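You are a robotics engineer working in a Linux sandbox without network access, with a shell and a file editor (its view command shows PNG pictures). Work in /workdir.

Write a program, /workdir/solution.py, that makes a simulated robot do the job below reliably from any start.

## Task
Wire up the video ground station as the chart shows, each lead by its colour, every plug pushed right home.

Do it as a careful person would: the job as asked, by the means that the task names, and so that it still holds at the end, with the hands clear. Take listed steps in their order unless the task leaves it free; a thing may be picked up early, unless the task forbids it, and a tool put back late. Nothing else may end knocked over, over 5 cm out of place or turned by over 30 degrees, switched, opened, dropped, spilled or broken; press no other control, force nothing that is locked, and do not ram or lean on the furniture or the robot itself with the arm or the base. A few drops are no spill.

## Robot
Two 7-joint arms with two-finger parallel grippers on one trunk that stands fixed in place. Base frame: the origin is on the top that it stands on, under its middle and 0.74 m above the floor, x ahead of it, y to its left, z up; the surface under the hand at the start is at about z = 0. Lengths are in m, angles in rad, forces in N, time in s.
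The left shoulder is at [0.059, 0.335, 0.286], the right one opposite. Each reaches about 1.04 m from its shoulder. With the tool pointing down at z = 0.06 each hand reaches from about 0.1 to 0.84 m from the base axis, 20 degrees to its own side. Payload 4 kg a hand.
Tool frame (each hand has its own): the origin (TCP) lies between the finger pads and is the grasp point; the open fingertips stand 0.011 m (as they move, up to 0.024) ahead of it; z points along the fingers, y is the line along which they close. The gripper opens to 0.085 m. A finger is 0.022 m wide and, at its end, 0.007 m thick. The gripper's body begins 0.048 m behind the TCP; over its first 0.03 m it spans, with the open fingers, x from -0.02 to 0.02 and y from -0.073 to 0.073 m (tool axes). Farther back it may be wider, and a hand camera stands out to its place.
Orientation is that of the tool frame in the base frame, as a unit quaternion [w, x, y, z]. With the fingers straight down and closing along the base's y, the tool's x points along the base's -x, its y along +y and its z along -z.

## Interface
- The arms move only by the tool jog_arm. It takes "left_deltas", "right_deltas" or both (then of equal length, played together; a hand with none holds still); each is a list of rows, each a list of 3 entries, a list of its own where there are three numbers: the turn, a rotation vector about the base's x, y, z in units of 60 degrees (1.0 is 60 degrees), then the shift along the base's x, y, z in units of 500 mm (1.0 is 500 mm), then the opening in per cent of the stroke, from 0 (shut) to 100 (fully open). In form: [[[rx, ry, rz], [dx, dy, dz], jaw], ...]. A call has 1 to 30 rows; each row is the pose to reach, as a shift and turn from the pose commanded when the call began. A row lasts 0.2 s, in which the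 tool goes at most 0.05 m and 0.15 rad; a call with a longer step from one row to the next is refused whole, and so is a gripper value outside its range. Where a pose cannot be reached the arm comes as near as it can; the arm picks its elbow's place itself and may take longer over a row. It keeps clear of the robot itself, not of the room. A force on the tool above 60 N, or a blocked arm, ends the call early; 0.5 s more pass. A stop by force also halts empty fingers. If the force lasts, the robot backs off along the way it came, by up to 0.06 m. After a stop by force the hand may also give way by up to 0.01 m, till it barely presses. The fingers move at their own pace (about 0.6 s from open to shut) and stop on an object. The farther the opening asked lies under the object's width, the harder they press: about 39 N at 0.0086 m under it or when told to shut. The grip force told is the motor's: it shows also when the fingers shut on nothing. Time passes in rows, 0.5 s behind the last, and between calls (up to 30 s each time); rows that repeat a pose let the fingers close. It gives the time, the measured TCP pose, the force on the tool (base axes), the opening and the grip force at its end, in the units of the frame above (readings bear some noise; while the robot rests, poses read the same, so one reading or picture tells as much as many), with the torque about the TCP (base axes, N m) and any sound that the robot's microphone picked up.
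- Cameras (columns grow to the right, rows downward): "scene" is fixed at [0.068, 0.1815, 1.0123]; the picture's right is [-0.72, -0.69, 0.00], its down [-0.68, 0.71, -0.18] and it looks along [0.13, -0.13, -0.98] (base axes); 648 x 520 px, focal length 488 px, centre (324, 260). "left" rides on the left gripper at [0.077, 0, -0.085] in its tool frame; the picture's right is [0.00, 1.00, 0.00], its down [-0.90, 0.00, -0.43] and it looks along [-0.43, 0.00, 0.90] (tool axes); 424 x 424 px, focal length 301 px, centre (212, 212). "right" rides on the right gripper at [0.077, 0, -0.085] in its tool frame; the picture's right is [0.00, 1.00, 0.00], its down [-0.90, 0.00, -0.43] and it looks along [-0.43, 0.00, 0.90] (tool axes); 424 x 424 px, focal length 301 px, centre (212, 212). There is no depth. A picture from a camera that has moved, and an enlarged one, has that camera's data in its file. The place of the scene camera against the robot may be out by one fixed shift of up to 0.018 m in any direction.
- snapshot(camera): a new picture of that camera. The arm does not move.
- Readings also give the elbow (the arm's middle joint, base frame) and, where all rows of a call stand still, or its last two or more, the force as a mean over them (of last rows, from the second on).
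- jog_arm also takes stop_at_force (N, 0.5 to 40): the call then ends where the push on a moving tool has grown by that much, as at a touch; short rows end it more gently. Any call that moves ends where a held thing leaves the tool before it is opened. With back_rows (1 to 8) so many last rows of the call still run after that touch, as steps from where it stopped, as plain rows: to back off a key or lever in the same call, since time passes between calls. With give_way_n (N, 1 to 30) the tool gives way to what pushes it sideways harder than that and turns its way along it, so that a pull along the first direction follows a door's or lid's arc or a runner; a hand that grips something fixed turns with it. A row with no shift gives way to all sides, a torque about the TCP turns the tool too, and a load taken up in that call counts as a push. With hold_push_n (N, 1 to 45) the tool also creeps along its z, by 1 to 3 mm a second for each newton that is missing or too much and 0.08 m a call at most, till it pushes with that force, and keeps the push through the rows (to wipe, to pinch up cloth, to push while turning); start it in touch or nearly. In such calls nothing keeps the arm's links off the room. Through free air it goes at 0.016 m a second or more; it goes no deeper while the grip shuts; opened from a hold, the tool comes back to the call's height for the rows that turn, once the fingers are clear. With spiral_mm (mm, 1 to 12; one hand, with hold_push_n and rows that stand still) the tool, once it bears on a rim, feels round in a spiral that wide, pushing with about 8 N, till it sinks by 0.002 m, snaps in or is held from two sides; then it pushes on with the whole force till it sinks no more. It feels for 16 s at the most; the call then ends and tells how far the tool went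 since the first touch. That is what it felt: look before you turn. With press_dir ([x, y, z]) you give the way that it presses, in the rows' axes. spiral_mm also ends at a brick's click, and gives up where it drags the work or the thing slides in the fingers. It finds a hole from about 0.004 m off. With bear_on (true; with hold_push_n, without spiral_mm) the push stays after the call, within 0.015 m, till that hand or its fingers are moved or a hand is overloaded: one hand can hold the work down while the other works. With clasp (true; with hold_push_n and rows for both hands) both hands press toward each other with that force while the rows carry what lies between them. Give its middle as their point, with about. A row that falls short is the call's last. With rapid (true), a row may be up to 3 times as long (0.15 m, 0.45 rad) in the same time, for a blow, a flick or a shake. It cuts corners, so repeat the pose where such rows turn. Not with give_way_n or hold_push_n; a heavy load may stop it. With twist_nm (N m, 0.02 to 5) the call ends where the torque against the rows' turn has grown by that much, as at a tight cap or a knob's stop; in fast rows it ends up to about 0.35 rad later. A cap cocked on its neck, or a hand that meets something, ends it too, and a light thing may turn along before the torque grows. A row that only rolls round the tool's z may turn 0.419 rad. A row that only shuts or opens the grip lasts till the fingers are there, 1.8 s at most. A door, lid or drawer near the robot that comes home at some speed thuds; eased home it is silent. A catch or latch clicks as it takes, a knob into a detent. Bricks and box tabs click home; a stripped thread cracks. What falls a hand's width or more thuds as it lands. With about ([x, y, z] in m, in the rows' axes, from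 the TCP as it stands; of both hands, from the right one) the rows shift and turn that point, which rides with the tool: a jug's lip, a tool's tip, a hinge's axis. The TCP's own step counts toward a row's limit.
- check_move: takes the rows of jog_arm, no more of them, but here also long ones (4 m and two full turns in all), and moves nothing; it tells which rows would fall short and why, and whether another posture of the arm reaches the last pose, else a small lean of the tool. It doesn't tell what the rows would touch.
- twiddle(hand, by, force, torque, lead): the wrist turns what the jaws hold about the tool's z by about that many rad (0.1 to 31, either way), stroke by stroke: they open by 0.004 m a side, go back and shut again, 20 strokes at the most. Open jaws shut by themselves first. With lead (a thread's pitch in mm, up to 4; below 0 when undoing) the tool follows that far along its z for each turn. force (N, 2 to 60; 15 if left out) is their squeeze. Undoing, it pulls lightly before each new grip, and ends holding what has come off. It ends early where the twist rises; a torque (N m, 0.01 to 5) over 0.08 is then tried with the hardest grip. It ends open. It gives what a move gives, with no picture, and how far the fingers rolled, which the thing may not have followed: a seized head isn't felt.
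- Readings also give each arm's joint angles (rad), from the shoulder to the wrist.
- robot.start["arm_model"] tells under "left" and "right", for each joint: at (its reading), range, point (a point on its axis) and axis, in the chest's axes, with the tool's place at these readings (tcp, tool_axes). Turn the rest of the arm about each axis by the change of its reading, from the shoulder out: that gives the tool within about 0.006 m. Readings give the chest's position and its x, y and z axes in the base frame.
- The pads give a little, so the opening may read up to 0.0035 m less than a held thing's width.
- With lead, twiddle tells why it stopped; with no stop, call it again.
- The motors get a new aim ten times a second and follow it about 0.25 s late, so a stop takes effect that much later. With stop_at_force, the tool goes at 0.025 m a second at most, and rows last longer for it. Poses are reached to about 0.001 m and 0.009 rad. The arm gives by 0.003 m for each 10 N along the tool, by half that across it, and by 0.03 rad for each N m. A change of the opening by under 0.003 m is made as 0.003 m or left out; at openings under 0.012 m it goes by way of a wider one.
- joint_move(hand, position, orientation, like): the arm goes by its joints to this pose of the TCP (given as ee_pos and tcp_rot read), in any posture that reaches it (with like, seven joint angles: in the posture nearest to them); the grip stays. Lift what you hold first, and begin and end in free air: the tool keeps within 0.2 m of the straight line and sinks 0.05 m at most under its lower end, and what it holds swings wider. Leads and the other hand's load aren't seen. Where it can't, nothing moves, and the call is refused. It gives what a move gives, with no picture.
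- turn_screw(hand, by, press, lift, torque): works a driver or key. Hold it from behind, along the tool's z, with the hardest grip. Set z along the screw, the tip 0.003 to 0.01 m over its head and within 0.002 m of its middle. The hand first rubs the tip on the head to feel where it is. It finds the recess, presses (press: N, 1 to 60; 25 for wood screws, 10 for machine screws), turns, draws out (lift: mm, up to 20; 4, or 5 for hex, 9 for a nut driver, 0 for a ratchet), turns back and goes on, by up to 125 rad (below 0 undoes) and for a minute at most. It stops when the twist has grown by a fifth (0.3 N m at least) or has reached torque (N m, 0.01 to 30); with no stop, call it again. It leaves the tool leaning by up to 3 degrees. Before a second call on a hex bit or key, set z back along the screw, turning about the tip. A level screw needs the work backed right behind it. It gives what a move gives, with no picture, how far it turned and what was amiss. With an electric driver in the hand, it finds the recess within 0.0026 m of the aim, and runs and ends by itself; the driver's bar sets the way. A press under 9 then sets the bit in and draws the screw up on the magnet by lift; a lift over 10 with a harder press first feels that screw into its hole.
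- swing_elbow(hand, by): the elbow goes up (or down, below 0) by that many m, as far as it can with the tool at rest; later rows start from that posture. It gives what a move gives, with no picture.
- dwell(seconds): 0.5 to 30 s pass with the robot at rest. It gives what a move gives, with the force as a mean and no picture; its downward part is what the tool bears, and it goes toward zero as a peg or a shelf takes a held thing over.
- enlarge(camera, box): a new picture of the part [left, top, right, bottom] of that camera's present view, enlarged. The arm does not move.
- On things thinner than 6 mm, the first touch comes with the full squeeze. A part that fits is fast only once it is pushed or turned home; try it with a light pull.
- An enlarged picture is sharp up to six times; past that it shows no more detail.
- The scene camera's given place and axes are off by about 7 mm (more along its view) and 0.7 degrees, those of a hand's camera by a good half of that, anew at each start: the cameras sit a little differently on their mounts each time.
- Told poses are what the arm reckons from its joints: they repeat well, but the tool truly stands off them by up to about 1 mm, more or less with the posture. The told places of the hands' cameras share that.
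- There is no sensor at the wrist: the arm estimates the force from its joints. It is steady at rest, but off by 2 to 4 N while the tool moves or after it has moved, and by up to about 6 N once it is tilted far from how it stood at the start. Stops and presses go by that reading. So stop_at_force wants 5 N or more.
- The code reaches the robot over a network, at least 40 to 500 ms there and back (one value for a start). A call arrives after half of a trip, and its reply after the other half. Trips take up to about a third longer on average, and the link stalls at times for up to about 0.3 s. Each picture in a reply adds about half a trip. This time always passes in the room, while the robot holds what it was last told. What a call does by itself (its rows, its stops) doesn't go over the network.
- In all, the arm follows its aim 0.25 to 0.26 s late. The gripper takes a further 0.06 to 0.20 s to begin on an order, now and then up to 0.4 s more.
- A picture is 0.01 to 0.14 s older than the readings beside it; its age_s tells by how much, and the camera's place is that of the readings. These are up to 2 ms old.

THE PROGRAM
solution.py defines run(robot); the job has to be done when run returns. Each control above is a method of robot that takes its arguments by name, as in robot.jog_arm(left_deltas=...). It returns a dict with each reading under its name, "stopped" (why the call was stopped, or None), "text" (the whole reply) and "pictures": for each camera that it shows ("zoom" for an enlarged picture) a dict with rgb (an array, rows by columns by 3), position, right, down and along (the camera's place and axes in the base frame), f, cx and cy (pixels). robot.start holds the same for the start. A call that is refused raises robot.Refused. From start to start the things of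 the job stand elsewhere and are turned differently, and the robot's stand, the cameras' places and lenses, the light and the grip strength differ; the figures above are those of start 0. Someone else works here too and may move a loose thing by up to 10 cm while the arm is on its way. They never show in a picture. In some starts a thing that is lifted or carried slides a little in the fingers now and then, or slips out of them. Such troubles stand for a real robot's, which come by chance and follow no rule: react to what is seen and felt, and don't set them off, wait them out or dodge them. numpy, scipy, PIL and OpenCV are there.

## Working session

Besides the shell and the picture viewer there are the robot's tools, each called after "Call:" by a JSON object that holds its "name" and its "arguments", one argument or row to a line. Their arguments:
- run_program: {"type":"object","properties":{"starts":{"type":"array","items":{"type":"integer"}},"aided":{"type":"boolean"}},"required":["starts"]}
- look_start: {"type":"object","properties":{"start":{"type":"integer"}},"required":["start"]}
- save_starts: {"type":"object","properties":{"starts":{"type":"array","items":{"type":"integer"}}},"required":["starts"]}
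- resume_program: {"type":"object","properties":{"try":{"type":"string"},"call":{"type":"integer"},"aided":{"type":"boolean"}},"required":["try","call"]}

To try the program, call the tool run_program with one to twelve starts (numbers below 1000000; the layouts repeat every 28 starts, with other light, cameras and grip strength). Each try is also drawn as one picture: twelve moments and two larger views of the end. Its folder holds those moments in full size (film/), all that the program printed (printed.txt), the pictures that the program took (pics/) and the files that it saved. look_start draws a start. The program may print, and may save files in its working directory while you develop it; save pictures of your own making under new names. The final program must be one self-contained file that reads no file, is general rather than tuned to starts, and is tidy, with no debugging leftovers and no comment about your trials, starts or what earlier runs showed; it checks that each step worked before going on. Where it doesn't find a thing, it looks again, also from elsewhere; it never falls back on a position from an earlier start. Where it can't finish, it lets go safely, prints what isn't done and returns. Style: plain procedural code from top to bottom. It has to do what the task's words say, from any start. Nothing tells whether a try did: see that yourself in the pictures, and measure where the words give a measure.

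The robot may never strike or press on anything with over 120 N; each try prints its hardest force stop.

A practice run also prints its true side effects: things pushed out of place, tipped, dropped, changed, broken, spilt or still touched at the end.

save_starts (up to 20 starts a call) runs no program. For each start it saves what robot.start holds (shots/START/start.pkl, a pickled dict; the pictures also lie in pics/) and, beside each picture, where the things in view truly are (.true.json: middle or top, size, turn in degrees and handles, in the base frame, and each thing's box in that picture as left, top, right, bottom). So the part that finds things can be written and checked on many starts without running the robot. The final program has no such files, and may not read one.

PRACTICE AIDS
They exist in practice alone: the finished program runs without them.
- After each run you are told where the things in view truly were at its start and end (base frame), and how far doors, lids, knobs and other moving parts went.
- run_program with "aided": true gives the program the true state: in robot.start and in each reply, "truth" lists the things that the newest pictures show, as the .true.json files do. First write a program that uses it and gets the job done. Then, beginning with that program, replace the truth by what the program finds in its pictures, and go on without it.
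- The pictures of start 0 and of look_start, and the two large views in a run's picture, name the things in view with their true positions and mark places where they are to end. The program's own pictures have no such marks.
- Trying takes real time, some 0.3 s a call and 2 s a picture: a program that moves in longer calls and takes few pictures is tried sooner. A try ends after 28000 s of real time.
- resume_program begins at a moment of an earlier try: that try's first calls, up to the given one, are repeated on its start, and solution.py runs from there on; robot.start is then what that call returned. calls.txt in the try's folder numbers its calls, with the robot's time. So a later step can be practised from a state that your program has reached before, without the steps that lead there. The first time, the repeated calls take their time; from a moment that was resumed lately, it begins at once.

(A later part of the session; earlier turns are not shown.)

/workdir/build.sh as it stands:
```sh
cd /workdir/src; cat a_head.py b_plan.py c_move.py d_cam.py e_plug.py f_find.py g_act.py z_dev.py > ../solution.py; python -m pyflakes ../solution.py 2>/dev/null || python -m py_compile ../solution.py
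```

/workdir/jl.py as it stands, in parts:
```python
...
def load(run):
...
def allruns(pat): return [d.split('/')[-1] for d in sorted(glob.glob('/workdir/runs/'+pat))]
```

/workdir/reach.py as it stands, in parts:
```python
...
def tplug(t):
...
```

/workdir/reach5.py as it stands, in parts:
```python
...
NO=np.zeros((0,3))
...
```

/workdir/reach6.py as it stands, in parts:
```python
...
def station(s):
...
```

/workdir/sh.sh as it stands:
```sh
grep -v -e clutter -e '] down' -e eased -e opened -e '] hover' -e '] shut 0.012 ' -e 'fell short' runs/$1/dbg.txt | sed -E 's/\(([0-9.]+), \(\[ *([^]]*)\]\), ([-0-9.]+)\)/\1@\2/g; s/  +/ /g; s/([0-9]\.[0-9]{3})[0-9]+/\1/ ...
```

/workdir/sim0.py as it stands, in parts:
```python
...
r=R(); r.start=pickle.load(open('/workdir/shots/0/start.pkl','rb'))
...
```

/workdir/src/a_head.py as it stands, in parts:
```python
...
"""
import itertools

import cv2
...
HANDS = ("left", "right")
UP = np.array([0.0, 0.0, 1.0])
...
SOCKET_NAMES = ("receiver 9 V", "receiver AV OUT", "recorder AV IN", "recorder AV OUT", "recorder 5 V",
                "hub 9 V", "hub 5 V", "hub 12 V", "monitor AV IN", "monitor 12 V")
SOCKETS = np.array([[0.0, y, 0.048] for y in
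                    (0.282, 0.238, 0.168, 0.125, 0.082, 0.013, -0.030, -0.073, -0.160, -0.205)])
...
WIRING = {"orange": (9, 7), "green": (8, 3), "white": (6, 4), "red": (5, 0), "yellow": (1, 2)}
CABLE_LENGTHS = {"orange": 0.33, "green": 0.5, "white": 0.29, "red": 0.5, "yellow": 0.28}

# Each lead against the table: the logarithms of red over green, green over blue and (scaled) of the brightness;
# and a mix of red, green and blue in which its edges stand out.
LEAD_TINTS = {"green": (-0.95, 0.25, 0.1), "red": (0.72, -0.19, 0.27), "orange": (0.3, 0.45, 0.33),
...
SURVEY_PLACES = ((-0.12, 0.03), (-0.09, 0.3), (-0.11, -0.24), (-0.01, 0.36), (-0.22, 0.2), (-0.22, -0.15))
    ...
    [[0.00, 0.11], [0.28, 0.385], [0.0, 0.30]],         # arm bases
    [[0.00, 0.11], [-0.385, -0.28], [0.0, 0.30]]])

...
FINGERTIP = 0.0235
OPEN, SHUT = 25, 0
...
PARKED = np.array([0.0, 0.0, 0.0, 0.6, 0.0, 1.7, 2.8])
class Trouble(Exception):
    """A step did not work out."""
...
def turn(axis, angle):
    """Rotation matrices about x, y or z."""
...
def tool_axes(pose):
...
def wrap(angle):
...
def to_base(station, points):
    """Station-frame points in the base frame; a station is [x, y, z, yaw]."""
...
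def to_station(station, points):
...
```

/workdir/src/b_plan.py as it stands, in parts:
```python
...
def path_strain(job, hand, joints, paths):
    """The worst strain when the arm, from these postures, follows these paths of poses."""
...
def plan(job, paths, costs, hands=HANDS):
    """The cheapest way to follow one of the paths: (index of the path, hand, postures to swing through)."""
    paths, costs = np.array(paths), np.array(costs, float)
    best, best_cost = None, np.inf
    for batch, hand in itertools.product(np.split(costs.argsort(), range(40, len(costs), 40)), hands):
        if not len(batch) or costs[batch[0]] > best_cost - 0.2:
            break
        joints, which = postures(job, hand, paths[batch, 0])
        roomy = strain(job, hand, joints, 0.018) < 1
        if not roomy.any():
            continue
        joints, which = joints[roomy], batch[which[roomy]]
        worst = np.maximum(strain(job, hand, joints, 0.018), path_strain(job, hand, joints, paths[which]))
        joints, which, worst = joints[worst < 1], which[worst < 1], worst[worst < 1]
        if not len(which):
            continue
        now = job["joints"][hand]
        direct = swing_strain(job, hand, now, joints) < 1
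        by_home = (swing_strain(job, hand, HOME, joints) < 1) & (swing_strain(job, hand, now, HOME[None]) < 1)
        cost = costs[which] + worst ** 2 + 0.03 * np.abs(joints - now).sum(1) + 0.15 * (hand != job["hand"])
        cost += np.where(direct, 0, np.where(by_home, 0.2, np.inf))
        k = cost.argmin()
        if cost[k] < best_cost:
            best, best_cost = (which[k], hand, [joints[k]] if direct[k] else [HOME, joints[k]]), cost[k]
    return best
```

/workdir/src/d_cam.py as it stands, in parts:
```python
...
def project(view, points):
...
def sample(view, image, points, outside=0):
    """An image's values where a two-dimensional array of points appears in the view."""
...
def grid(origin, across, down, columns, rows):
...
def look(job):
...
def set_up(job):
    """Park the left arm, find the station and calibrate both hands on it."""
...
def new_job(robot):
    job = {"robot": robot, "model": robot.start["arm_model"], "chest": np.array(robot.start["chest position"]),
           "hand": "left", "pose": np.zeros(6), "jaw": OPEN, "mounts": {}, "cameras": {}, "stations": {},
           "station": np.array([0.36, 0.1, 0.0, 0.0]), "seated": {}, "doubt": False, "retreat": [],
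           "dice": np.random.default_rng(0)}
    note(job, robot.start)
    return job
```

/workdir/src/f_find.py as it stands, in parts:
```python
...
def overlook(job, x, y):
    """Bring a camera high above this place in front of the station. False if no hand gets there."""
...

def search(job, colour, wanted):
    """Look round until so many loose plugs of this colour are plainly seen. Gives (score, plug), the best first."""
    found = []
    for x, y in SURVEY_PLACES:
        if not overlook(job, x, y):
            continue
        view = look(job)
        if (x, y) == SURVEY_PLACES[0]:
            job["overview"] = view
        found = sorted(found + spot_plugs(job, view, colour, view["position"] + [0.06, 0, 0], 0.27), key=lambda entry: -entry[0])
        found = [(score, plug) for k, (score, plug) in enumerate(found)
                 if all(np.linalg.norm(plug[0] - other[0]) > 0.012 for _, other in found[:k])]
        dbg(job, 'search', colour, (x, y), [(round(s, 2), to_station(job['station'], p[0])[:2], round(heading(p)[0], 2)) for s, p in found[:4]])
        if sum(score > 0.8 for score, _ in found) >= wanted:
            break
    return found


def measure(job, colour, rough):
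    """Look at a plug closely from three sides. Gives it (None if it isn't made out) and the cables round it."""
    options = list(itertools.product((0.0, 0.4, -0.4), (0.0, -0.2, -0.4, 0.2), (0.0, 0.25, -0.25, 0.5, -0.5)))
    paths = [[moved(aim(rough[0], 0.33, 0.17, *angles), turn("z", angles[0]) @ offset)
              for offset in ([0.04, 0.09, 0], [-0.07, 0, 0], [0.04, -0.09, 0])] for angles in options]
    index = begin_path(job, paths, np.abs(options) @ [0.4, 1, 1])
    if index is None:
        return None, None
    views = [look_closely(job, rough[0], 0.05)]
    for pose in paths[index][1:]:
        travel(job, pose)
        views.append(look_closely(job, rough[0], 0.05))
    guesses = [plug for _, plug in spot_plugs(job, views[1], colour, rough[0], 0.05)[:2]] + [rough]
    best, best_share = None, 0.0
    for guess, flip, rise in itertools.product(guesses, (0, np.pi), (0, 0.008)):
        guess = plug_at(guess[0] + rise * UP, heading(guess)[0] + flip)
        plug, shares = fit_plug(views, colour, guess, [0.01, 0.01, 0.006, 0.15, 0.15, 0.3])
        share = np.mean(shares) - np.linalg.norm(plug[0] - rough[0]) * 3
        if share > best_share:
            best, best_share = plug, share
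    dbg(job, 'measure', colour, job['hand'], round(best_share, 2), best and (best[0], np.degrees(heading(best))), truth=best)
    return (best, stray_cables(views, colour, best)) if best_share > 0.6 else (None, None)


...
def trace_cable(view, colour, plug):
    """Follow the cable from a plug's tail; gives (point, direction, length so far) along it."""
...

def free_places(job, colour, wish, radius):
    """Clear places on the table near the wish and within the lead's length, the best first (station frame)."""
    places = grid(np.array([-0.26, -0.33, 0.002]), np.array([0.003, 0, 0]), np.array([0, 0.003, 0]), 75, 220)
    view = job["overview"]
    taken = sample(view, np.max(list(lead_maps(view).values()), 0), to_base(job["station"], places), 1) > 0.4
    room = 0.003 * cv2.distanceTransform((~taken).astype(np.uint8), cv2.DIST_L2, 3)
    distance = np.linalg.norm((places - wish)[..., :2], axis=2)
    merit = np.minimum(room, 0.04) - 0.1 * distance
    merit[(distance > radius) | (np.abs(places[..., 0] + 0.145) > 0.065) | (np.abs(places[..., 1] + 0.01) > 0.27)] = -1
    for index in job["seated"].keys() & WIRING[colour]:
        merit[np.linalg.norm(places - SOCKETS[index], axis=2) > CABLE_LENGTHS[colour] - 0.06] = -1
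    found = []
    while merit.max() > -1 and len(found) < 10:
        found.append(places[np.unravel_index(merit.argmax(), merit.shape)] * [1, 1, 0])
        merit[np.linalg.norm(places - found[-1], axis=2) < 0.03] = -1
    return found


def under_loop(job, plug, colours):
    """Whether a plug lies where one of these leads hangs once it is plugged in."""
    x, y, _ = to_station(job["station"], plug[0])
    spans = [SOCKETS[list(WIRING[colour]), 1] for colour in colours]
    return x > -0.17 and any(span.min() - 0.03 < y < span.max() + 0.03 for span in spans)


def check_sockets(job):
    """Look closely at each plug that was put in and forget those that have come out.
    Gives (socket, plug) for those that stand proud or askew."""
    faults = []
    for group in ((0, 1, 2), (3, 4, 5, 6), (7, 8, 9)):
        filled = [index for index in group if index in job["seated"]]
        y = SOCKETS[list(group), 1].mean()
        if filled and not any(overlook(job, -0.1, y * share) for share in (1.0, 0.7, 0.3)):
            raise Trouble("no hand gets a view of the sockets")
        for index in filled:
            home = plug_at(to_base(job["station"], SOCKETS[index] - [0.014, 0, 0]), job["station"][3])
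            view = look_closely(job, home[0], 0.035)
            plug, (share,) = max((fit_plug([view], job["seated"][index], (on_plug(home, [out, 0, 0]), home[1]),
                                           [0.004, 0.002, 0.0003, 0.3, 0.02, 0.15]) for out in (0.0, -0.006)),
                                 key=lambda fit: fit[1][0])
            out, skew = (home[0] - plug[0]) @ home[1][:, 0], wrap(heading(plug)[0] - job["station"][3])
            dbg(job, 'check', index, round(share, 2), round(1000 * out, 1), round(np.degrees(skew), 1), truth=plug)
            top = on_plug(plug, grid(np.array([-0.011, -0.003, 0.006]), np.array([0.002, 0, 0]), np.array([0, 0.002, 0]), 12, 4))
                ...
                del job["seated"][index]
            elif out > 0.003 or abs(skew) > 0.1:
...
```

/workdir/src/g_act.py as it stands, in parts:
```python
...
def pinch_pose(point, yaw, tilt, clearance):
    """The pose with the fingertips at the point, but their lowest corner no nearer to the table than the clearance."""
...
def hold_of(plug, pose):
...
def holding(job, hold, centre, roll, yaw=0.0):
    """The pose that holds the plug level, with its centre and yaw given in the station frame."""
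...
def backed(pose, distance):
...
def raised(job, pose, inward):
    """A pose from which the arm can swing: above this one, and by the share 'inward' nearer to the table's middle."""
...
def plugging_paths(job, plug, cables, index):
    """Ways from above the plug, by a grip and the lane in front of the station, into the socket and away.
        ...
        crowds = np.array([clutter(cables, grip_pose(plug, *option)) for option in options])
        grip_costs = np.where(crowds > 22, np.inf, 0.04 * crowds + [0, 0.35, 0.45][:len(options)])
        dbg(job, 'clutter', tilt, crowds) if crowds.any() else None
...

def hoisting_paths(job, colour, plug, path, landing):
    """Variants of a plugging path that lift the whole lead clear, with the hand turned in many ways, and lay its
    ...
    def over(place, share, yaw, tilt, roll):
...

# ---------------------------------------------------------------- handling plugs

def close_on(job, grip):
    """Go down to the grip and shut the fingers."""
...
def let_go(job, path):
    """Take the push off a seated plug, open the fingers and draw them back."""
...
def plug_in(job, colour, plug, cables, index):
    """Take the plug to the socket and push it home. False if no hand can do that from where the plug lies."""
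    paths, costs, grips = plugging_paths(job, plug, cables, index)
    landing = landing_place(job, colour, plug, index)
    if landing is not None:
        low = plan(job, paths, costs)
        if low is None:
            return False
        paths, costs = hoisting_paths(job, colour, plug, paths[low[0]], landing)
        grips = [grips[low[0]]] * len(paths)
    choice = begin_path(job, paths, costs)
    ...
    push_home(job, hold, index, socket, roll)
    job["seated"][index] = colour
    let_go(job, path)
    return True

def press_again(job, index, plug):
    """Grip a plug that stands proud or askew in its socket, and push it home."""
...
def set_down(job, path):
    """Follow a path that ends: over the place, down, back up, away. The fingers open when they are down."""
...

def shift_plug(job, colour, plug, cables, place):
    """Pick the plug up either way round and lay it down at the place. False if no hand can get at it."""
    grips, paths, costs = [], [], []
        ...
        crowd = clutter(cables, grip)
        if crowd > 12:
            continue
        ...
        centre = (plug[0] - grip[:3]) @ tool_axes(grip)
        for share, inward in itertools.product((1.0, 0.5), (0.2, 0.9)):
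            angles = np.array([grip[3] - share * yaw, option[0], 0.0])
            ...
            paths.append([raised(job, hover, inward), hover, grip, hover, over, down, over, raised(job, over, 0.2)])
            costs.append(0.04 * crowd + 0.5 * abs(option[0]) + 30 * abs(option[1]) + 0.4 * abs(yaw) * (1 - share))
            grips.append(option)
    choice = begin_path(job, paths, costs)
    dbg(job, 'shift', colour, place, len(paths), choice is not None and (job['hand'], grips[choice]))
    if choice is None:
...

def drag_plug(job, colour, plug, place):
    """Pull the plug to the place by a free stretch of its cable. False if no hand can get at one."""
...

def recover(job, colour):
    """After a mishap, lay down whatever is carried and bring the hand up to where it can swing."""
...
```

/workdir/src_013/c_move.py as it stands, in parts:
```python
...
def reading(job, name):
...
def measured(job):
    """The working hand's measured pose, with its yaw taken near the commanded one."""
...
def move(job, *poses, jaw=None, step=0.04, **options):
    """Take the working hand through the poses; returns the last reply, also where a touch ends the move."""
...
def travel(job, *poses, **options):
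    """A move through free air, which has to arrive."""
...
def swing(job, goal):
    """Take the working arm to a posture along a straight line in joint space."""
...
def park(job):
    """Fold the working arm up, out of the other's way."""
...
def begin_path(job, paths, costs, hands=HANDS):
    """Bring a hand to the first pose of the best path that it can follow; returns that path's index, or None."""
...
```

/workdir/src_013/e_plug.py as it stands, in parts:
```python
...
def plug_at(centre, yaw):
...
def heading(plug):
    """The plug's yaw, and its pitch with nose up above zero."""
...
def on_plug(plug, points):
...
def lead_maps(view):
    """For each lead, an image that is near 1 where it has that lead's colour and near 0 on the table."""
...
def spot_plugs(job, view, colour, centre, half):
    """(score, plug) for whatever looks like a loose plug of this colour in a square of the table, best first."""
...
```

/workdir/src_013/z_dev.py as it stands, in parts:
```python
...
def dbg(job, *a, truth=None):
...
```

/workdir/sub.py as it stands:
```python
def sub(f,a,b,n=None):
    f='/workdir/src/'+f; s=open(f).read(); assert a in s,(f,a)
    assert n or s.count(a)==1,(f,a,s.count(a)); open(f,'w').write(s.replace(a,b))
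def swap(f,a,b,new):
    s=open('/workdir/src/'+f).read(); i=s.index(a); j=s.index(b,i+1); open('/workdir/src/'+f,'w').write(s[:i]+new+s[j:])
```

View /workdir/v/a.png

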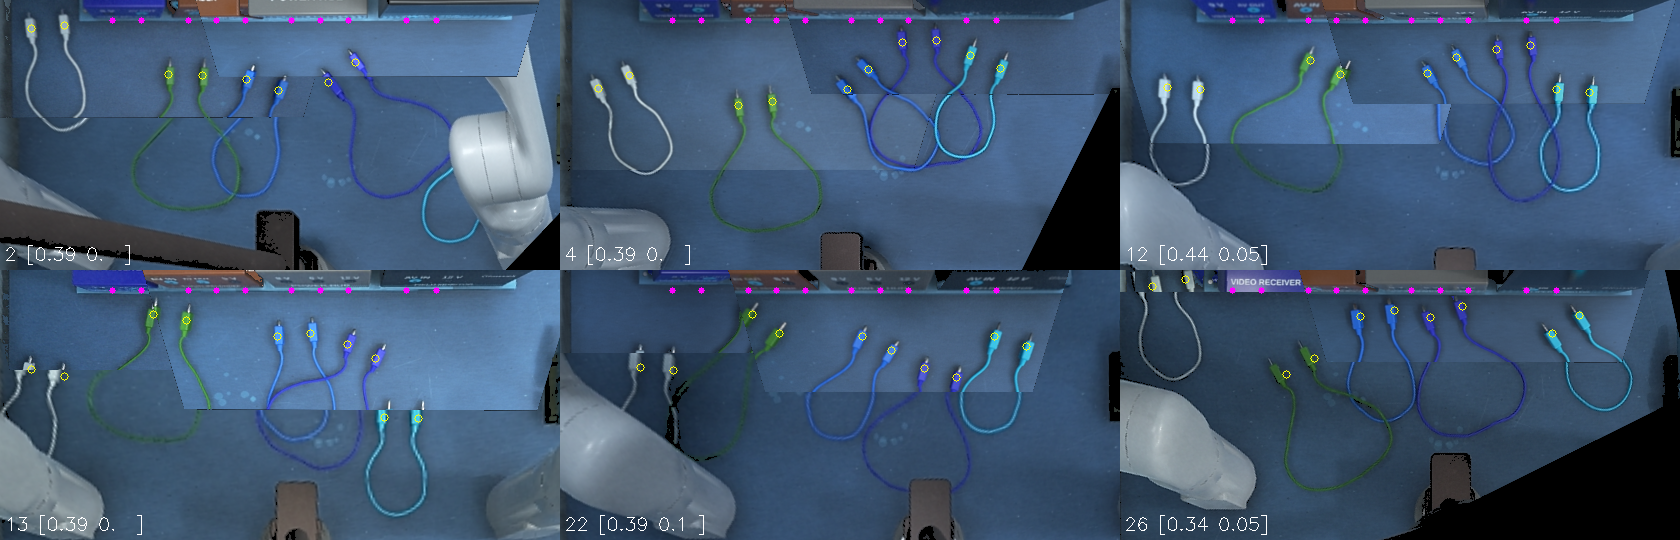

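```bash
cd /workdir && cat > elb.py <<'EOF'
from jl import *
for run in allruns('01[34]_*'):
    L=pickle.load(open(f'runs/{run}/log.pkl','rb'))
    o=[]
    for h in HANDS:
        E=np.array([r[h+'_elbow'] for n,k,r in L if h+'_elbow' in r])
        i=E[:,0].argmin(); j=(E[:,1]*(1 if h=='left' else -1)).argmax()
        o.append('%s minx %s maxy %s'%(h[0],E[i].round(2),E[j].round(2)))
    print(run,*o, [n for n,(a,k,r) in enumerate(L) if 'block' in str(r.get('stopped'))])
EOF
python elb.py; cat sim0.py | head -40; cat reach5.py | head -30; bash sh.sh 014_start26 | tail -30 | cut -c1-200
```

```text
013_start0 l minx [0.02 0.34 0.71] maxy [0.12 0.35 0.7 ] r minx [ 0.06 -0.34  0.71] maxy [ 0.13 -0.35  0.7 ] []
013_start10 l minx [0.02 0.32 0.7 ] maxy [0.12 0.35 0.7 ] r minx [ 0.02 -0.37  0.7 ] maxy [ 0.05 -0.45  0.69] []
013_start13 l minx [0.02 0.34 0.71] maxy [0.12 0.35 0.7 ] r minx [ 0.06 -0.34  0.71] maxy [ 0.06 -0.34  0.71] []
013_start17 l minx [0.02 0.32 0.7 ] maxy [0.15 0.35 0.7 ] r minx [ 0.01 -0.42  0.69] maxy [ 0.01 -0.42  0.69] []
013_start24 l minx [0.02 0.34 0.7 ] maxy [0.12 0.35 0.7 ] r minx [ 0.03 -0.36  0.7 ] maxy [ 0.04 -0.42  0.7 ] []
013_start26 l minx [0.   0.32 0.7 ] maxy [0.15 0.4  0.69] r minx [-0.04 -0.41  0.69] maxy [-0.04 -0.41  0.69] []
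013_start4 l minx [0.02 0.32 0.7 ] maxy [0.12 0.35 0.7 ] r minx [ 0.06 -0.34  0.71] maxy [ 0.15 -0.39  0.69] []
013_start7 l minx [-0.02  0.33  0.7 ] maxy [0.12 0.35 0.7 ] r minx [ 0.04 -0.38  0.7 ] maxy [ 0.04 -0.38  0.7 ] []
014_start0 l minx [-0.01  0.32  0.7 ] maxy [0.12 0.35 0.7 ] r minx [ 0.04 -0.38  0.7 ] maxy [ 0.04 -0.38  0.7 ] []
014_start26 l minx [-0.13  0.37  0.66] maxy [-0.13  0.37  0.66] r minx [-0.04 -0.41  0.69] maxy [-0.04 -0.41  0.69] []
014_start4 l minx [-0.12  0.36  0.66] maxy [0.17 0.39 0.69] r minx [ 0.01 -0.37  0.7 ] maxy [ 0.02 -0.46  0.68] [224]
014_start7 l minx [-0.    0.34  0.7 ] maxy [0.12 0.35 0.7 ] r minx [-0.01 -0.41  0.69] maxy [ 0.04 -0.42  0.7 ] []
import pickle,numpy as np,time,types,sys
src=''.join(open(f'/workdir/src/{n}.py').read() for n in ('a_head','b_plan','c_move','d_cam','e_plug','f_find','g_act'))+'\ndef dbg(*a,**k): pass\n'
exec(src)
class R: pass
r=R(); r.start=pickle.load(open('/workdir/shots/0/start.pkl','rb'))
job=new_job(r)
np.set_printoptions(precision=3,suppress=True,linewidth=160)
if __name__=='__main__':
  for h in HANDS:
    print(h,forward(job,h,home_posture(job,h)[None])[0],forward(job,h,PARKED[None])[0],forward(job,h,job['joints'][h][None])[0])
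  for s in range(28):
    r.start=pickle.load(open(f'/workdir/shots/{s}/start.pkl','rb')); job=new_job(r)
    for st in ([0.34,0.0,0,0],):
        job['station']=np.array(st,float)
        now=job['joints']['left']; g=PARKED.copy(); g[6]=np.round(now[6]/2.8)*2.8
        print(s,swing_strain(job,'left',now,g[None]).round(2),end=' ')
  job['station']=np.array([0.36, 0.1, 0.0, 0.0]); job['hand']='right'; job['joints']['left']=PARKED
  for y in (0.1,-0.05,0.2):
    t=time.time(); paths = [[aim(np.array([0.41, y, 0.05]), 0.44, 0.45, 0.0, tilt)] for tilt in (0.3, 0.2, 0.1)]
    print(np.array(paths)[:,0],plan(job,paths,[0,.3,.6]),time.time()-t)
  for st in ([0.39,0,0,0],[0.34,0.05,0,0],[0.44,0.1,0,0]):
   station=job['station']=np.array(st,float)
   for hand in HANDS:
    side = 1 if hand == "left" else -1
    for y, yaw, distance in ((0.15, 0.0, 0.24), (0.05, 0.65, 0.27), (0.05, -0.6, 0.27), (-0.1, 0.0, 0.26)):
        options = list(itertools.product((0.35, 0.2, 0.05), (0.0, -0.06 * side, -0.12 * side)))
        paths = [[aim(to_base(station, [0, y + aside, 0.048]), distance, 0.42, station[3] + yaw, tilt)] for tilt, aside in options]
        f=plan(job,paths,[2 * (0.35 - tilt) + 4 * abs(aside) for tilt, aside in options], [hand])
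        print(st,hand,y,yaw,f and (options[f[0]],paths[f[0]][0][:3],f[2]))
from sim0 import *
from collections import Counter
NO=np.zeros((0,3))
def why(hand,j):
    tcp, axes, points, _ = forward(job, hand, j[None]); j=j[None]
    shoulder, elbow, wrist = points[:, 1], points[:, 3], points[:, 5]
    links = [shoulder + (elbow - shoulder) * k for k in (0.4, 0.6, 0.8, 1.0)]+[elbow + (wrist - elbow) * k for k in (0.25, 0.5, 0.75, 1.0)]
    links = np.stack(links, 1); balls = tcp[:, None] + HAND_BALLS[:, :3] @ axes.transpose(0, 2, 1)
    g=(free_space(job, balls) - HAND_BALLS[:, 3])[0]; lg=free_space(job, links)[0]-0.055
    lim=np.array(job['model'][hand]['range']); m=np.minimum(j-lim[:,0],lim[:,1]-j)[0]
    if g.min()<0.002: return 'hand'+('M' if balls[0,g.argmin(),0]<0.16 else 'S')
    if lg.min()<0.01: return 'link%d'%lg.argmin()
    if m.min()<0.09: return 'j%d'%(m.argmin()+1)
    return 'elbow' if j[0,3]<0.34 else 'other'
def diag(P):
    P=np.array(P)
    for hand in HANDS:
        J,w=postures(job,hand,P[:,0]); ok=strain(job,hand,J,0.018)<1; J,w=J[ok],w[ok]; C=Counter(); live=np.ones(len(J),bool)
        for leg in range(1,P.shape[1]):
            way=P[w,leg]-P[w,leg-1]; n=int(max(np.abs(way[:,:3]).max()/0.025,np.abs(way[:,3:]).max()/0.12))+1 if len(w) else 0
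            for k in range(1,n+1):
                L=np.flatnonzero(live)
                if not len(L): break
                for _ in range(2): J[L],e=step_towards(job,hand,J[L],P[w[L],leg-1]+way[L]*k/n)
                bad=L[(strain(job,hand,J[L])>=1)|(e>0.03)]
                for b in bad: C[leg,why(hand,J[b])]+=1
                live[bad]=False
        print('   ',hand[0],len(J),'ok',live.sum(),' '.join(f'{a}{b}:{c}' for (a,b),c in sorted(C.items())))
if __name__=='__main__':
  for st,col,i,land,pt in (((0.34,0.05),'white',4,(-0.11,-0.01),(-0.06,0.3,0)),((0.44,0.1),'white',4,(-0.11,-0.01),(-0.1,0.25,-0.3)),((0.39,0),'yellow',1,(-0.1,0.19),(-0.06,-0.25,0)),((0.39,0),'yellow',1,(-0.1,0.19),(-0.17,-0.25,0)),((0.39,0),'green',8,(-0.11,0.12),(-0.06,0.12,0)),((0.34,0.05),'red',5,(-0.11,0.24),(-0.19,-0.13,0))):
[676] search yellow (-0.12, 0.03) [1.0@-0.125, 0.263, 0.73@-0.047, 0.254, 0.7@-0.142, 0.154, 0.69@-0
[682] measure yellow right 0.83 (([0.213, 0.313, 0.008]), ([42.552, -2.418])) ERR [-0.7 1.3 0.5] yaw -0.4 pitch -2.4 (tilt 88)
[682] plug_in yellow 2 0 False None False
[682] shift yellow [-0.08 0.156 0. ] 0 False
[685] drag yellow [-0.08 0.156 0. ] 72 False
[685] TROUBLE yellow no hand can get at the yellow lead
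[687] search yellow (-0.12, 0.03) [1.0@-0.126, 0.261, 0.73@-0.048, 0.254, 0.71@-0.159, 0.153, 0.7@-0
[693] measure yellow right 0.83 (([0.213, 0.313, 0.007]), ([42.555, -2.391])) ERR [-0.3 1.4 -0.4] yaw -0.4 pitch -2.4 (tilt 88)
[693] plug_in yellow 2 0 False None False
[693] shift yellow [-0.08 0.156 0. ] 0 False
[696] drag yellow [-0.08 0.156 0. ] 72 False
[696] TROUBLE yellow no hand can get at the yellow lead
[698] search yellow (-0.12, 0.03) [1.0@-0.125, 0.263, 0.73@-0.049, 0.254, 0.71@-0.152, 0.153, 0.71@-
[704] measure yellow right 0.85 (([0.213, 0.313, 0.007]), ([42.528, -2.249])) ERR [-0.5 1.3 -0.4] yaw -0.5 pitch -2.2 (tilt 88)
[704] plug_in yellow 2 0 False None False
[704] shift yellow [-0.08 0.156 0. ] 0 False
[707] drag yellow [-0.08 0.156 0. ] 80 False
[707] TROUBLE yellow no hand can get at the yellow lead
[709] search yellow (-0.12, 0.03) [1.0@-0.127, 0.261, 0.73@-0.048, 0.254, 0.71@-0.152, 0.153, 0.7@-0
[715] measure yellow right 0.85 (([0.213, 0.313, 0.007]), ([42.537, -2.611])) ERR [-0.4 1.5 -0.5] yaw -0.5 pitch -2.6 (tilt 88)
[715] plug_in yellow 2 0 False None False
[715] shift yellow [-0.08 0.156 0. ] 0 False
[718] drag yellow [-0.08 0.156 0. ] 68 False
[718] TROUBLE yellow no hand can get at the yellow lead
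[720] search yellow (-0.12, 0.03) [1.0@-0.127, 0.261, 0.74@-0.049, 0.253, 0.71@-0.145, 0.24 , 0.7@-0
[726] measure yellow right 0.84 (([0.213, 0.313, 0.007]), ([42.487, -2.321])) ERR [-0.4 1.4 -0.4] yaw -0.5 pitch -2.3 (tilt 88)
[726] plug_in yellow 2 0 False None False
[726] shift yellow [-0.08 0.156 0. ] 0 False
[729] drag yellow [-0.08 0.156 0. ] 68 False
[729] TROUBLE yellow no hand can get at the yellow lead
```

```bash
cd /workdir && cp -r src src_014 && cat > ed1.py <<'EOF'
from sub import *
sub('a_head.py','''    [[0.00, 0.11], [-0.385, -0.28], [0.0, 0.30]]])''','''    [[0.00, 0.11], [-0.385, -0.28], [0.0, 0.30]],
    [[-1.00, -0.10], [-2.00, 2.00], [0.0, 2.00]]])      # behind the robot''')
sub('b_plan.py','''    paths, costs = np.array(paths), np.array(costs, float)
''','''    paths, costs = np.array(paths), costs + 0.3 * min(job["setbacks"], 4) * job["dice"].random(len(costs))
''')
sub('b_plan.py','''    """The cheapest way to follow one of the paths: (index of the path, hand, postures to swing through)."""''',
'''    """The cheapest way to follow one of the paths: (index of the path, hand, postures to swing through).
    After setbacks the costs are blurred, so that the same thing is not tried over and over."""''')
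sub('d_cam.py','''"dice": np.random.default_rng(0)}''','''"setbacks": 0, "dice": np.random.default_rng(0)}''')
swap('f_find.py','def search(','def measure(','''def survey(job, place):
    """A view from high above the place (station frame), or from as near to it as a hand gets."""
    if not any(overlook(job, min(place[0], -0.06), place[1] * share) for share in (1.0, 0.8, 0.55, 0.3)):
        raise Trouble("no hand gets a view of the table")
    job["overview"] = look(job)
    return job["overview"]


def search(job, colour, wanted):
    """Look round until so many loose plugs of this colour are plainly seen. Gives them, the plainest first."""
    found = []
    for x, y in SURVEY_PLACES:
        if not overlook(job, x, y):
            continue
        view = look(job)
        if (x, y) == SURVEY_PLACES[0]:
            job["overview"] = view
        found = sorted(found + spot_plugs(job, view, colour, view["position"] + [0.06, 0, 0], 0.27), key=lambda entry: -entry[0])
        found = [(score, plug) for k, (score, plug) in enumerate(found)
                 if all(np.linalg.norm(plug[0] - other[0]) > 0.012 for _, other in found[:k])]
        dbg(job, 'search', colour, (x, y), [(round(s, 2), to_station(job['station'], p[0])[:2], round(heading(p)[0], 2)) for s, p in found[:4]])
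        if sum(score > 0.8 for score, _ in found) >= wanted:
            break
    return [plug for _, plug in found]


''')
swap('f_find.py','def free_places(','def check_sockets(','''def free_places(job, colour, wish, radius):
    """Places on the table that were clear in the last overview, near the wish and within the lead's length.
    They are in the station frame, the best first."""
    places = grid(np.array([-0.26, -0.33, 0.002]), np.array([0.003, 0, 0]), np.array([0, 0.003, 0]), 75, 220)
    view = job["overview"]
    taken = sample(view, np.max(list(lead_maps(view).values()), 0), to_base(job["station"], places), 1) > 0.4
    room = 0.003 * cv2.distanceTransform((~taken).astype(np.uint8), cv2.DIST_L2, 3)
    distance = np.linalg.norm((places - wish)[..., :2], axis=2)
    merit = np.minimum(room, 0.04) - 0.1 * distance
    merit[(distance > radius) | (np.abs(places[..., 0] + 0.145) > 0.065) | (np.abs(places[..., 1] + 0.025) > 0.285)] = -1
    for index in job["seated"].keys() & WIRING[colour]:
        merit[np.linalg.norm(places - SOCKETS[index], axis=2) > CABLE_LENGTHS[colour] - 0.06] = -1
    if not job["seated"].keys() & WIRING[colour]:
        merit[under_loop(places, finished_leads(job))] -= 0.03
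    found = []
    while merit.max() > -1 and len(found) < 10:
        found.append(places[np.unravel_index(merit.argmax(), merit.shape)] * [1, 1, 0])
        merit[np.linalg.norm(places - found[-1], axis=2) < 0.03] = -1
    return found


def empty_sockets(job, colour):
    return [index for index in WIRING[colour] if index not in job["seated"]]


def finished_leads(job):
    return [colour for colour in WIRING if not empty_sockets(job, colour)]


def under_loop(places, colours):
    """Whether places (station frame) lie where one of these leads hangs once it is plugged in."""
    under = np.zeros(places.shape[:-1], bool)
    for colour in colours:
        span = SOCKETS[list(WIRING[colour]), 1]
        under |= (places[..., 0] > -0.17) & (np.abs(places[..., 1] - span.mean()) < np.ptp(span) / 2 + 0.04)
    return under


''')
EOF
python ed1.py; grep -n "free_places\|under_loop\|handy_place\|search(" src/g_act.py
```

```text
100:    return free_places(job, colour, np.array([-0.11, goal + 0.3 * (SOCKETS[index, 1] - goal), 0]), 0.08)[0]
103:def handy_place(job, colour, plug, index, wish=None, radius=0.25):
106:    for place in free_places(job, colour, wish, radius):
338:        for place in free_places(job, colour, here, 0.12) + [here]:
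364:    found = [plug for _, plug in search(job, "red", 2)[:2]]
365:    if all(under_loop(job, plug, ["orange", "green"]) for plug in found):
367:            place = handy_place(job, "red", rough, WIRING["red"][0], np.array([-0.22, -0.245, 0]), 0.075)
376:    found = [plug for _, plug in search(job, colour, len(sockets))]
379:    found[:len(sockets)] = sorted(found[:len(sockets)], key=lambda plug: under_loop(job, plug, done) + abs(plug[0][1] - goal[1]))
390:    places = [handy_place(job, colour, plug, sockets[0]) for plug, _ in ends]
```

```bash
cd /workdir && cat > ed2.py <<'EOF'
from sub import *
sub('b_plan.py','0.3 * min(job["setbacks"], 4) *','0.4 * np.clip(job["setbacks"] - 1, 0, 3) *')
sub('f_find.py','''def free_places(job, colour, wish, radius):
    """Places on the table that were clear in the last overview, near the wish and within the lead's length.
    They are in the station frame, the best first."""''','''def free_places(job, colour, wish, radius, loops=()):
    """Places that were clear in the last overview, near the wish, within the lead's length and if possible not
    under the loops of the given leads. They are in the station frame, the best first."""''')
sub('f_find.py','''    if not job["seated"].keys() & WIRING[colour]:
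        merit[under_loop(places, finished_leads(job))] -= 0.03
''','')
sub('f_find.py','- 0.1 * distance\n','- 0.1 * distance - 0.03 * under_loop(places, loops)\n')
sub('f_find.py','len(found) < 10:','len(found) < 16:')
sub('a_head.py','''CABLE_LENGTHS = {"orange": 0.33, "green": 0.5, "white": 0.29, "red": 0.5, "yellow": 0.28}
''','''CABLE_LENGTHS = {"orange": 0.33, "green": 0.5, "white": 0.29, "red": 0.5, "yellow": 0.28}
# Leads that may lie where others will hang: which others, and a place (station frame) that those leave free.
ASIDE = {"yellow": (("orange",), (-0.12, -0.29, 0.0)), "red": (("orange", "green"), (-0.22, -0.245, 0.0))}
''')
sub('g_act.py','np.where(crowds > 22, np.inf','np.where(crowds > 22 + 8 * job["setbacks"], np.inf')
swap('g_act.py','def hoisting_paths(','# ---------------------------------------------------------------- handling plugs','''def hoisting_paths(job, colour, plug, path, landing, side):
    """Variants of a plugging path, with the hand turned in many ways, that lift the whole lead clear and lay it down
    in a bow to the given side, the other plug at the landing place. Gives the paths and their costs."""
    centre, level = hold_of(plug, path[2])
    start = np.clip(to_station(job["station"], plug[0]), [-0.17, -0.27, 0], [-0.11, 0.31, 0])
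    bow = np.array([[0.025, 0, 0.035], [0.025, 0, 0], [-0.06, 0.01, -0.08], [-0.08, 0.06, -0.14], [-0.06, 0.09, -0.19]])

    def over(place, share, yaw, tilt, roll):
        nose = tilt - level
        height = share * (CABLE_LENGTHS[colour] + 0.04 + 0.045 * np.sin(nose))
        return holding(job, (centre, tilt), place + turn("z", yaw) @ [0.055 * np.cos(nose), 0, height], roll, yaw)

    paths, costs = [], []
    for share, width in np.minimum(job["dice"].uniform([0.7, 0.3], [1.4, 1.7], (600, 2)), 1):
        first, second = job["dice"].uniform([[-0.8, 0.1, -0.5], [-0.5, 0.1, -0.5]], [[0.8, 0.7, 0.4], [1.0, 0.7, 0.65]])
        poses = [over(start + 0.03 * UP, share, *first)]
        poses += [over(landing + offset * [width, width * side, share], share, *second) for offset in bow]
        paths.append(path[:4] + path[:1] + poses + path[5:])
        costs.append(5 * (1 - share) + (1 - width) + 0.1 * np.abs([first, second]).sum())
    return paths, costs


def crosses_leads(job, colour, plug, index):
    """Whether a loose lead's other plug would be dragged through plugged-in leads on its way to its socket."""
    (other,) = set(WIRING[colour]) - {index}
    y, goal = to_station(job["station"], plug[0])[1], SOCKETS[other, 1]
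    return other not in job["seated"] and any((SOCKETS[k, 1] - y) * (SOCKETS[k, 1] - goal) < 0 for k in job["seated"])


def landing_place(job, colour, index):
    """Where to lay a hoisted lead's other plug, and on which side of that place the socket of the held one is."""
    span = SOCKETS[list(WIRING[colour]), 1].sum() - 2 * SOCKETS[index, 1]
    wish = np.array([-0.115, SOCKETS[index, 1] + np.sign(span) * max(0.7 * abs(span), 0.075), 0])
    survey(job, wish)
    return free_places(job, colour, wish, 0.06)[0], -np.sign(span)


def handy_places(job, colour, plug, wish, radius, loops):
    """Up to three clear places near the wish from which a hand could take the plug to its socket."""
    survey(job, wish)
    places = []
    for place in free_places(job, colour, wish, radius, loops):
        laid = plug_at(to_base(job["station"], place + [-0.005, 0, 0.006]), job["station"][3])
        paths, costs, _ = plugging_paths(job, laid, np.zeros((0, 3)), empty_sockets(job, colour)[0])
        if len(places) < 3 and np.linalg.norm(laid[0] - plug[0]) > 0.03 and plan(job, paths, costs):
            places.append(place)
    return places


''')
sub('g_act.py','''    landing = landing_place(job, colour, plug, index)
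    if landing is not None:
        low = plan(job, paths, costs)
        if low is None:
            return False
        paths, costs = hoisting_paths(job, colour, plug, paths[low[0]], landing)
''','''    landing = None # dbg(
    if crosses_leads(job, colour, plug, index):
        low = plan(job, paths, costs)
        if low is None:
            return False
        landing, side = landing_place(job, colour, index)
        paths, costs = hoisting_paths(job, colour, plug, paths[low[0]], landing, side)
''')
sub('g_act.py','''    job["seated"][index] = colour
    let_go(job, path)
    return True''','''    job["seated"][index] = colour
    let_go(job, path)
    return True''')
sub('g_act.py','''def shift_plug(job, colour, plug, cables, place):
    """Pick the plug up either way round and lay it down at the place. False if no hand can get at it."""''',
'''def shift_plug(job, colour, plug, cables, places):
    """Pick the plug up either way round and lay it down at one of the places. False if no hand can do that."""''')
sub('g_act.py','if crowd > 12:','if crowd > 12 + 8 * job["setbacks"]:')
sub('g_act.py','for share, inward in itertools.product((1.0, 0.5), (0.2, 0.9)):','for (rank, place), share, inward in itertools.product(enumerate(places), (1.0, 0.5), (0.2, 0.9)):')
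sub('g_act.py','''costs.append(0.04 * crowd + 0.5 * abs(option[0]) + 30 * abs(option[1]) + 0.4 * abs(yaw) * (1 - share))''',
'''costs.append(0.04 * crowd + 0.5 * abs(option[0]) + 30 * abs(option[1]) + 0.4 * (abs(yaw) * (1 - share) + rank))''')
sub('g_act.py',"dbg(job, 'shift', colour, place, len(paths), choice is not None and (job['hand'], grips[choice]))","dbg(job, 'shift', colour, len(places), len(paths), choice is not None and (job['hand'], grips[choice], to_station(job['station'], paths[choice][5][:3])[:2]))")
swap('g_act.py','def drag_plug(','def recover(','''def drag_plug(job, colour, plug, places):
    """Pull the plug to one of the places by a free stretch of its cable. False if no hand can do that."""
    view = survey(job, to_station(job["station"], on_plug(plug, [-0.04, 0, 0])))
    track = trace_cable(view, colour, plug)
    taken = (np.max(list(lead_maps(view).values()), 0) > 0.4).astype(np.uint8)
    if len(track) > 1:
        cv2.polylines(taken, [project(view, [point for point, _, _ in track]).astype(np.int32)], False, 0, 6)
    room = np.stack(np.meshgrid(np.arange(-0.013, 0.014, 0.002), np.arange(-0.018, 0.019, 0.002),
                                FINGERTIP - np.array([0.002, 0.012, 0.025, 0.04])), -1).reshape(1, -1, 3)
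    paths, costs = [], []
    for (point, yaw, length), flip, tilt in itertools.product(track[1:-2:2][:14], (0.0, np.pi), (0.0, 0.35, -0.35)):
        grip = pinch_pose(point * [1, 1, 0], wrap(yaw + flip), tilt, 0.0003)
        crowd = sample(view, taken, grip[:3] + room @ tool_axes(grip).T).mean()
        if crowd > 0.08 + 0.02 * job["setbacks"]:
            continue
        for (rank, target), share in itertools.product(enumerate(to_base(job["station"], places)), (1.0, 0.4)):
            way = (target - plug[0]) * [1, 1, 0] / np.linalg.norm((target - plug[0])[:2])
            spin = np.clip(wrap(np.arctan2(way[1], way[0]) - yaw), -0.8, 0.8)
            down = pinch_pose(target + way * length * share, grip[3] + spin * share, tilt, 0.006)
            hover, over = backed(grip, 0.05), backed(down, 0.045)
            paths.append([raised(job, hover, 0.6), hover, grip, hover, over, down, over, raised(job, over, 0.2)])
            costs.append(40 * crowd + 6 * length + abs(tilt) - 0.5 * share + 0.3 * rank)
    choice = begin_path(job, paths, costs)
    dbg(job, 'drag', colour, len(places), len(paths), choice is not None and (job['hand'], to_station(job['station'], paths[choice][2][:3])[:2], paths[choice][2][3:5], to_station(job['station'], paths[choice][5][:3])[:2], costs[choice]))
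    if choice is None:
        return False
    path = paths[choice]
    job["retreat"] = [path[1], path[0]]
    travel(job, path[1])
    close_on(job, path[2])
    if reading(job, "width") > 0.0045:
        raise Trouble("the fingers did not close on the one cable alone")
    job["retreat"] = []
    set_down(job, path[3:])
    return True


''')
s=open('src/g_act.py').read(); i=s.index('def recover(')
open('src/g_act.py','w').write(s[:i]+'''def lay_down(job, colour):
    """Lay what the hand carries on a clear place nearby."""
    pose = job["pose"]
    x, y, _ = to_station(job["station"], pose[:3])
    here = np.array([min(x, -0.08), y, 0.0])
    clear = np.r_[to_base(job["station"], here + max(pose[2], 0.06) * UP), pose[3:]]
    square = np.array([pose[3] + wrap(2 * (job["station"][3] - pose[3])) / 2, 0.2])
    paths = []
    for place, share in itertools.product(free_places(job, colour, here, 0.15) + [here], (0.0, 0.5, 1.0)):
        down = pinch_pose(to_base(job["station"], place), *(pose[3:5] + share * (square - pose[3:5])), 0.003)
        over = backed(down, 0.06)
        paths.append([pose, clear, over, down, over, raised(job, over, 0.2)])
    joints = np.tile(job["joints"][job["hand"]], (len(paths), 1))
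    strains = np.r_[path_strain(job, job["hand"], joints, np.array(paths))[:-1], 0]
    set_down(job, paths[np.argmax(strains < 1)][1:])


def recover(job, colour):
    """After a mishap, put down whatever is carried and bring the hand up to where it can swing."""
    for _ in range(2):
        job["pose"] = measured(job)
        if job["jaw"] == SHUT and not job["retreat"] and reading(job, "width") > 0.001:
            with contextlib.suppress(Trouble):
                lay_down(job, colour)
    if job["jaw"] == SHUT:
        move(job, job["pose"], jaw=OPEN)
    if job["pose"][2] < 0.14:
        hover = backed(job["pose"], 0.04)
        move(job, *(job["retreat"] or [hover, raised(job, hover, 0.6)]), step=0.02)
    job["retreat"] = []


# ---------------------------------------------------------------- the job

def clear_the_way(job, colour):
    """Lay one end of this lead aside, if both lie where the loops of other leads will cover them."""
    loops, wish = ASIDE[colour]
    found = search(job, colour, 2)[:2]
    if all(under_loop(to_station(job["station"], plug[0]), loops) for plug in found):
        for rough in sorted(found, key=lambda plug: plug[0][1]):
            places = handy_places(job, colour, rough, np.array(wish), 0.075, loops)
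            plug, cables = measure(job, colour, rough)
            if plug and shift_plug(job, colour, plug, cables, places):
                return
        raise Trouble("the " + colour + " lead could not be laid aside")


def work_on(job, colour):
    """Plug in one end of this lead, or else bring an end to where it can be taken."""
    sockets, loops = empty_sockets(job, colour), finished_leads(job)
    found = search(job, colour, len(sockets))
    places = [to_station(job["station"], plug[0]) for plug in found[:len(sockets)]]
    order = np.argsort([under_loop(place, loops) + abs(place[1] - SOCKETS[sockets[0], 1]) for place in places])
    by_cable = job["setbacks"] % 4 == 3
    ends = []
    for rough in [found[k] for k in order] + found[len(sockets):4]:
        plug, cables = measure(job, colour, rough)
        if plug and all(np.linalg.norm(plug[0] - other[0]) > 0.01 for other, _ in ends):
            ends.append((plug, cables))
            if not by_cable and any(plug_in(job, colour, plug, cables, index) for index in sockets):
                job["setbacks"] = -1
                return
        if len(ends) == len(sockets):
            break
    ends = ends or [(rough, None) for rough in found[:1]]
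    targets = []
    for plug, cables in ends:
        near = to_station(job["station"], on_plug(plug, [-0.04, 0, 0]))
        targets.append(handy_places(job, colour, plug, near, 0.25, loops if len(sockets) == 2 else ()))
        targets[-1].append(np.array([-0.13, 0.5 * SOCKETS[sockets[0], 1], 0]))
        if not by_cable and cables is not None and shift_plug(job, colour, plug, cables, targets[-1]):
            return
    if not any(drag_plug(job, colour, plug, places) for (plug, _), places in zip(ends, targets)):
        raise Trouble("no hand can get at the " + colour + " lead")


def inspect(job, colour):
    """Check all plugs that were put in, and press home those that stand proud."""
    for index, plug in check_sockets(job):
        press_again(job, index, plug)


def attempt(job, step, colour):
    """Do one step of the work on a lead. After a mishap, bring the hand to safety and give False."""
    try:
        step(job, colour)
        return True
    except (Trouble, job["robot"].Refused) as trouble:
        dbg(job, 'TROUBLE', colour, trouble)
        recover(job, colour)
        return False


def run(robot):
    job = new_job(robot)
    set_up(job)
    for colour in ASIDE:
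        for job["setbacks"] in range(3):
            if attempt(job, clear_the_way, colour):
                break
    job["setbacks"] = 0
    tries = dict.fromkeys(WIRING, 0)
    for _ in range(45):
        waiting = [colour for colour in WIRING if empty_sockets(job, colour)]
        colour = min(waiting or WIRING, key=lambda colour: tries[colour] // 8)
        if job["doubt"] or not waiting:
            if attempt(job, inspect, colour) and not job["doubt"] and len(job["seated"]) == len(SOCKETS):
                break
        else:
            tries[colour] += 1
            attempt(job, work_on, colour)
            job["setbacks"] += 1
    park(job)
    for colour in WIRING:
        for index in empty_sockets(job, colour):
            print("Not done: the", colour, "lead is not in the socket", SOCKET_NAMES[index])
''')
sub('a_head.py','import itertools\n','import contextlib\nimport itertools\n')
EOF
python ed2.py && bash build.sh && cat > hf.py <<'EOF'
from reach6 import *
def two(s):
    st,T=station(s); job['station']=st; job['joints']={h:PARKED for h in HANDS}; o=[]
    for col,i,land,side,pl in (('white',6,(-0.115,0.048),-1,None),('red',5,(-0.115,0.2),-1,(-0.2,-0.25)),('yellow',1,(-0.115,0.165),1,None)):
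        job['seated']={k:'x' for k in {'white':(9,7,8,3),'red':(9,7,8,3,6,4),'yellow':(9,7,8,3,6,4,5,0)}[col]}
        P=[plug_at(to_base(st,[*pl,0.006]),0)] if pl else sorted([tplug(t) for t in T if 'plug' in t['name'] and col in t['name']],key=lambda p:abs(p[0][1]))
        r='none'
        for p in P:
            paths,costs,g=plugging_paths(job,p,NO,i); low=plan(job,paths,costs)
            if low is None: r='nolow'; continue
            paths,costs=hoisting_paths(job,col,p,paths[low[0]],np.r_[land,0],side); f=plan(job,paths,costs)
            r='nohoist' if f is None else '%s %.2f'%(f[1][0],costs[f[0]])
            if f: break
        o.append(col[0]+' '+r.ljust(8))
    return '%2d %.2f %.2f '%(s,*st[:2])+' '.join(o)
if __name__=='__main__':
    print('\n'.join(Pool(8).map(two,range(28))))
EOF
nproc; time OMP_NUM_THREADS=1 python hf.py
```

```text
2
 0 0.39 0.00 w r 0.15   r nolow    y l 0.19  
 1 0.44 0.00 w r 0.17   r l 0.45   y l 0.16  
 2 0.39 0.00 w nolow    r nolow    y none    
 3 0.44 0.05 w r 0.20   r l 0.45   y r 0.11  
 4 0.39 0.00 w r 0.18   r nolow    y l 0.18  
 5 0.39 0.00 w r 0.10   r nolow    y l 0.18  
 6 0.44 0.05 w r 0.16   r l 0.45   y l 0.22  
 7 0.39 0.00 w r 0.10   r nolow    y l 0.26  
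 8 0.44 0.05 w r 0.20   r l 0.25   y l 0.17  
 9 0.39 0.05 w r 0.10   r l 0.23   y nolow   
10 0.39 0.00 w nolow    r nolow    y l 0.16  
11 0.44 0.00 w r 0.14   r l 0.82   y l 0.18  
12 0.44 0.05 w nolow    r l 0.82   y l 0.12  
13 0.39 0.00 w r 0.10   r nolow    y l 0.15  
14 0.44 0.10 w nohoist  r l 0.60   y l 0.18  
15 0.39 0.00 w r 0.11   r nolow    y l 0.17  
16 0.44 0.00 w r 0.14   r l 0.20   y l 0.17  
17 0.39 0.00 w nolow    r nolow    y l 0.15  
18 0.39 0.00 w r 0.16   r nolow    y l 0.25  
19 0.39 0.00 w r 0.11   r nolow    y l 0.15  
20 0.39 0.00 w r 0.13   r nolow    y l 0.13  
21 0.39 0.00 w r 0.11   r nolow    y l 0.14  
22 0.39 0.10 w nolow    r l 1.22   y r 0.15  
23 0.44 0.05 w r 0.15   r l 0.59   y l 0.16  
24 0.39 0.00 w r 0.15   r nolow    y l 0.18  
25 0.44 0.10 w nolow    r l 0.35   y r 0.10  
26 0.34 0.05 w nolow    r l 1.49   y l 0.25  
27 0.44 0.00 w r 0.11   r l 0.26   y l 0.14  
real	2m38.745s
user	4m54.655s
sys	0m15.344s
```

```bash
cd /workdir && cat > hf2.py <<'EOF'
from reach6 import *
def two(st):
    st=np.r_[st,0,0]; job['station']=st; job['joints']={h:PARKED for h in HANDS}; o=[str(st[:2])]
    job['seated']={k:'x' for k in (9,7,8,3,6,4)}
    for x in (-0.09,-0.12,-0.15,-0.18,-0.21):
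        r=''
        for y in (-0.19,-0.22,-0.25,-0.28,-0.31):
            paths,costs,g=plugging_paths(job,plug_at(to_base(st,[x-0.005,y,0.006]),0),NO,5); f=plan(job,paths,costs)
            r+=' .' if f is None else ' '+f[1][0]
        o.append(r)
    return o
if __name__=='__main__':
    R=Pool(2).map(two,[(0.39,0),(0.39,0.05),(0.39,0.1),(0.34,0.05),(0.44,0)])
    for k in range(6): print(' | '.join(r[k].ljust(12) for r in R))
EOF
OMP_NUM_THREADS=1 python hf2.py; grep -h "shift red" runs/014*/dbg.txt | cut -c1-100
```

```text
[0.39 0.  ]  | [0.39 0.05]  | [0.39 0.1 ]  | [0.34 0.05]  | [0.44 0.  ] 
 l l l l l   |  l l l l l   |  l l l l l   |  l l l l l   |  l l l l l  
 l l l l l   |  l l l l l   |  l l l l l   |  l l l l .   |  l l l l l  
 l l l l l   |  l l l l l   |  l l l l l   |  l l l . .   |  l l l l l  
 l l . . .   |  l l l l .   |  l l l l l   |  l l l . .   |  l l l l l  
 l l . . .   |  l l l . .   |  l l l l l   |  l l l . .   |  l l l . .  
[32] shift red [-0.197 -0.174  0.   ] 96 ('left', (0.0, 0.0, 0.0012, 0.0))
[34] shift red [-0.2   -0.174  0.   ] 52 ('left', (0.3, 0.0, 0.0012, 0.0))
[241] shift red [-0.107 -0.123  0.   ] 88 ('left', (0.0, 0.0, 0.0012, 0.0))
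[35] shift red [-0.209 -0.192  0.   ] 84 ('left', (0.3, 0.0, 0.0012, 0.0))
[548] shift red [-0.149  0.126  0.   ] 0 False
[33] shift red [-0.17  -0.195  0.   ] 96 ('left', (0.0, 0.0, 0.0012, 0.0))
```

```bash
cd /workdir && sed -i 's/(-0.22, -0.245, 0.0))}/(-0.22, -0.215, 0.0))}/' src/a_head.py && bash build.sh
```

```text
(no output)
```

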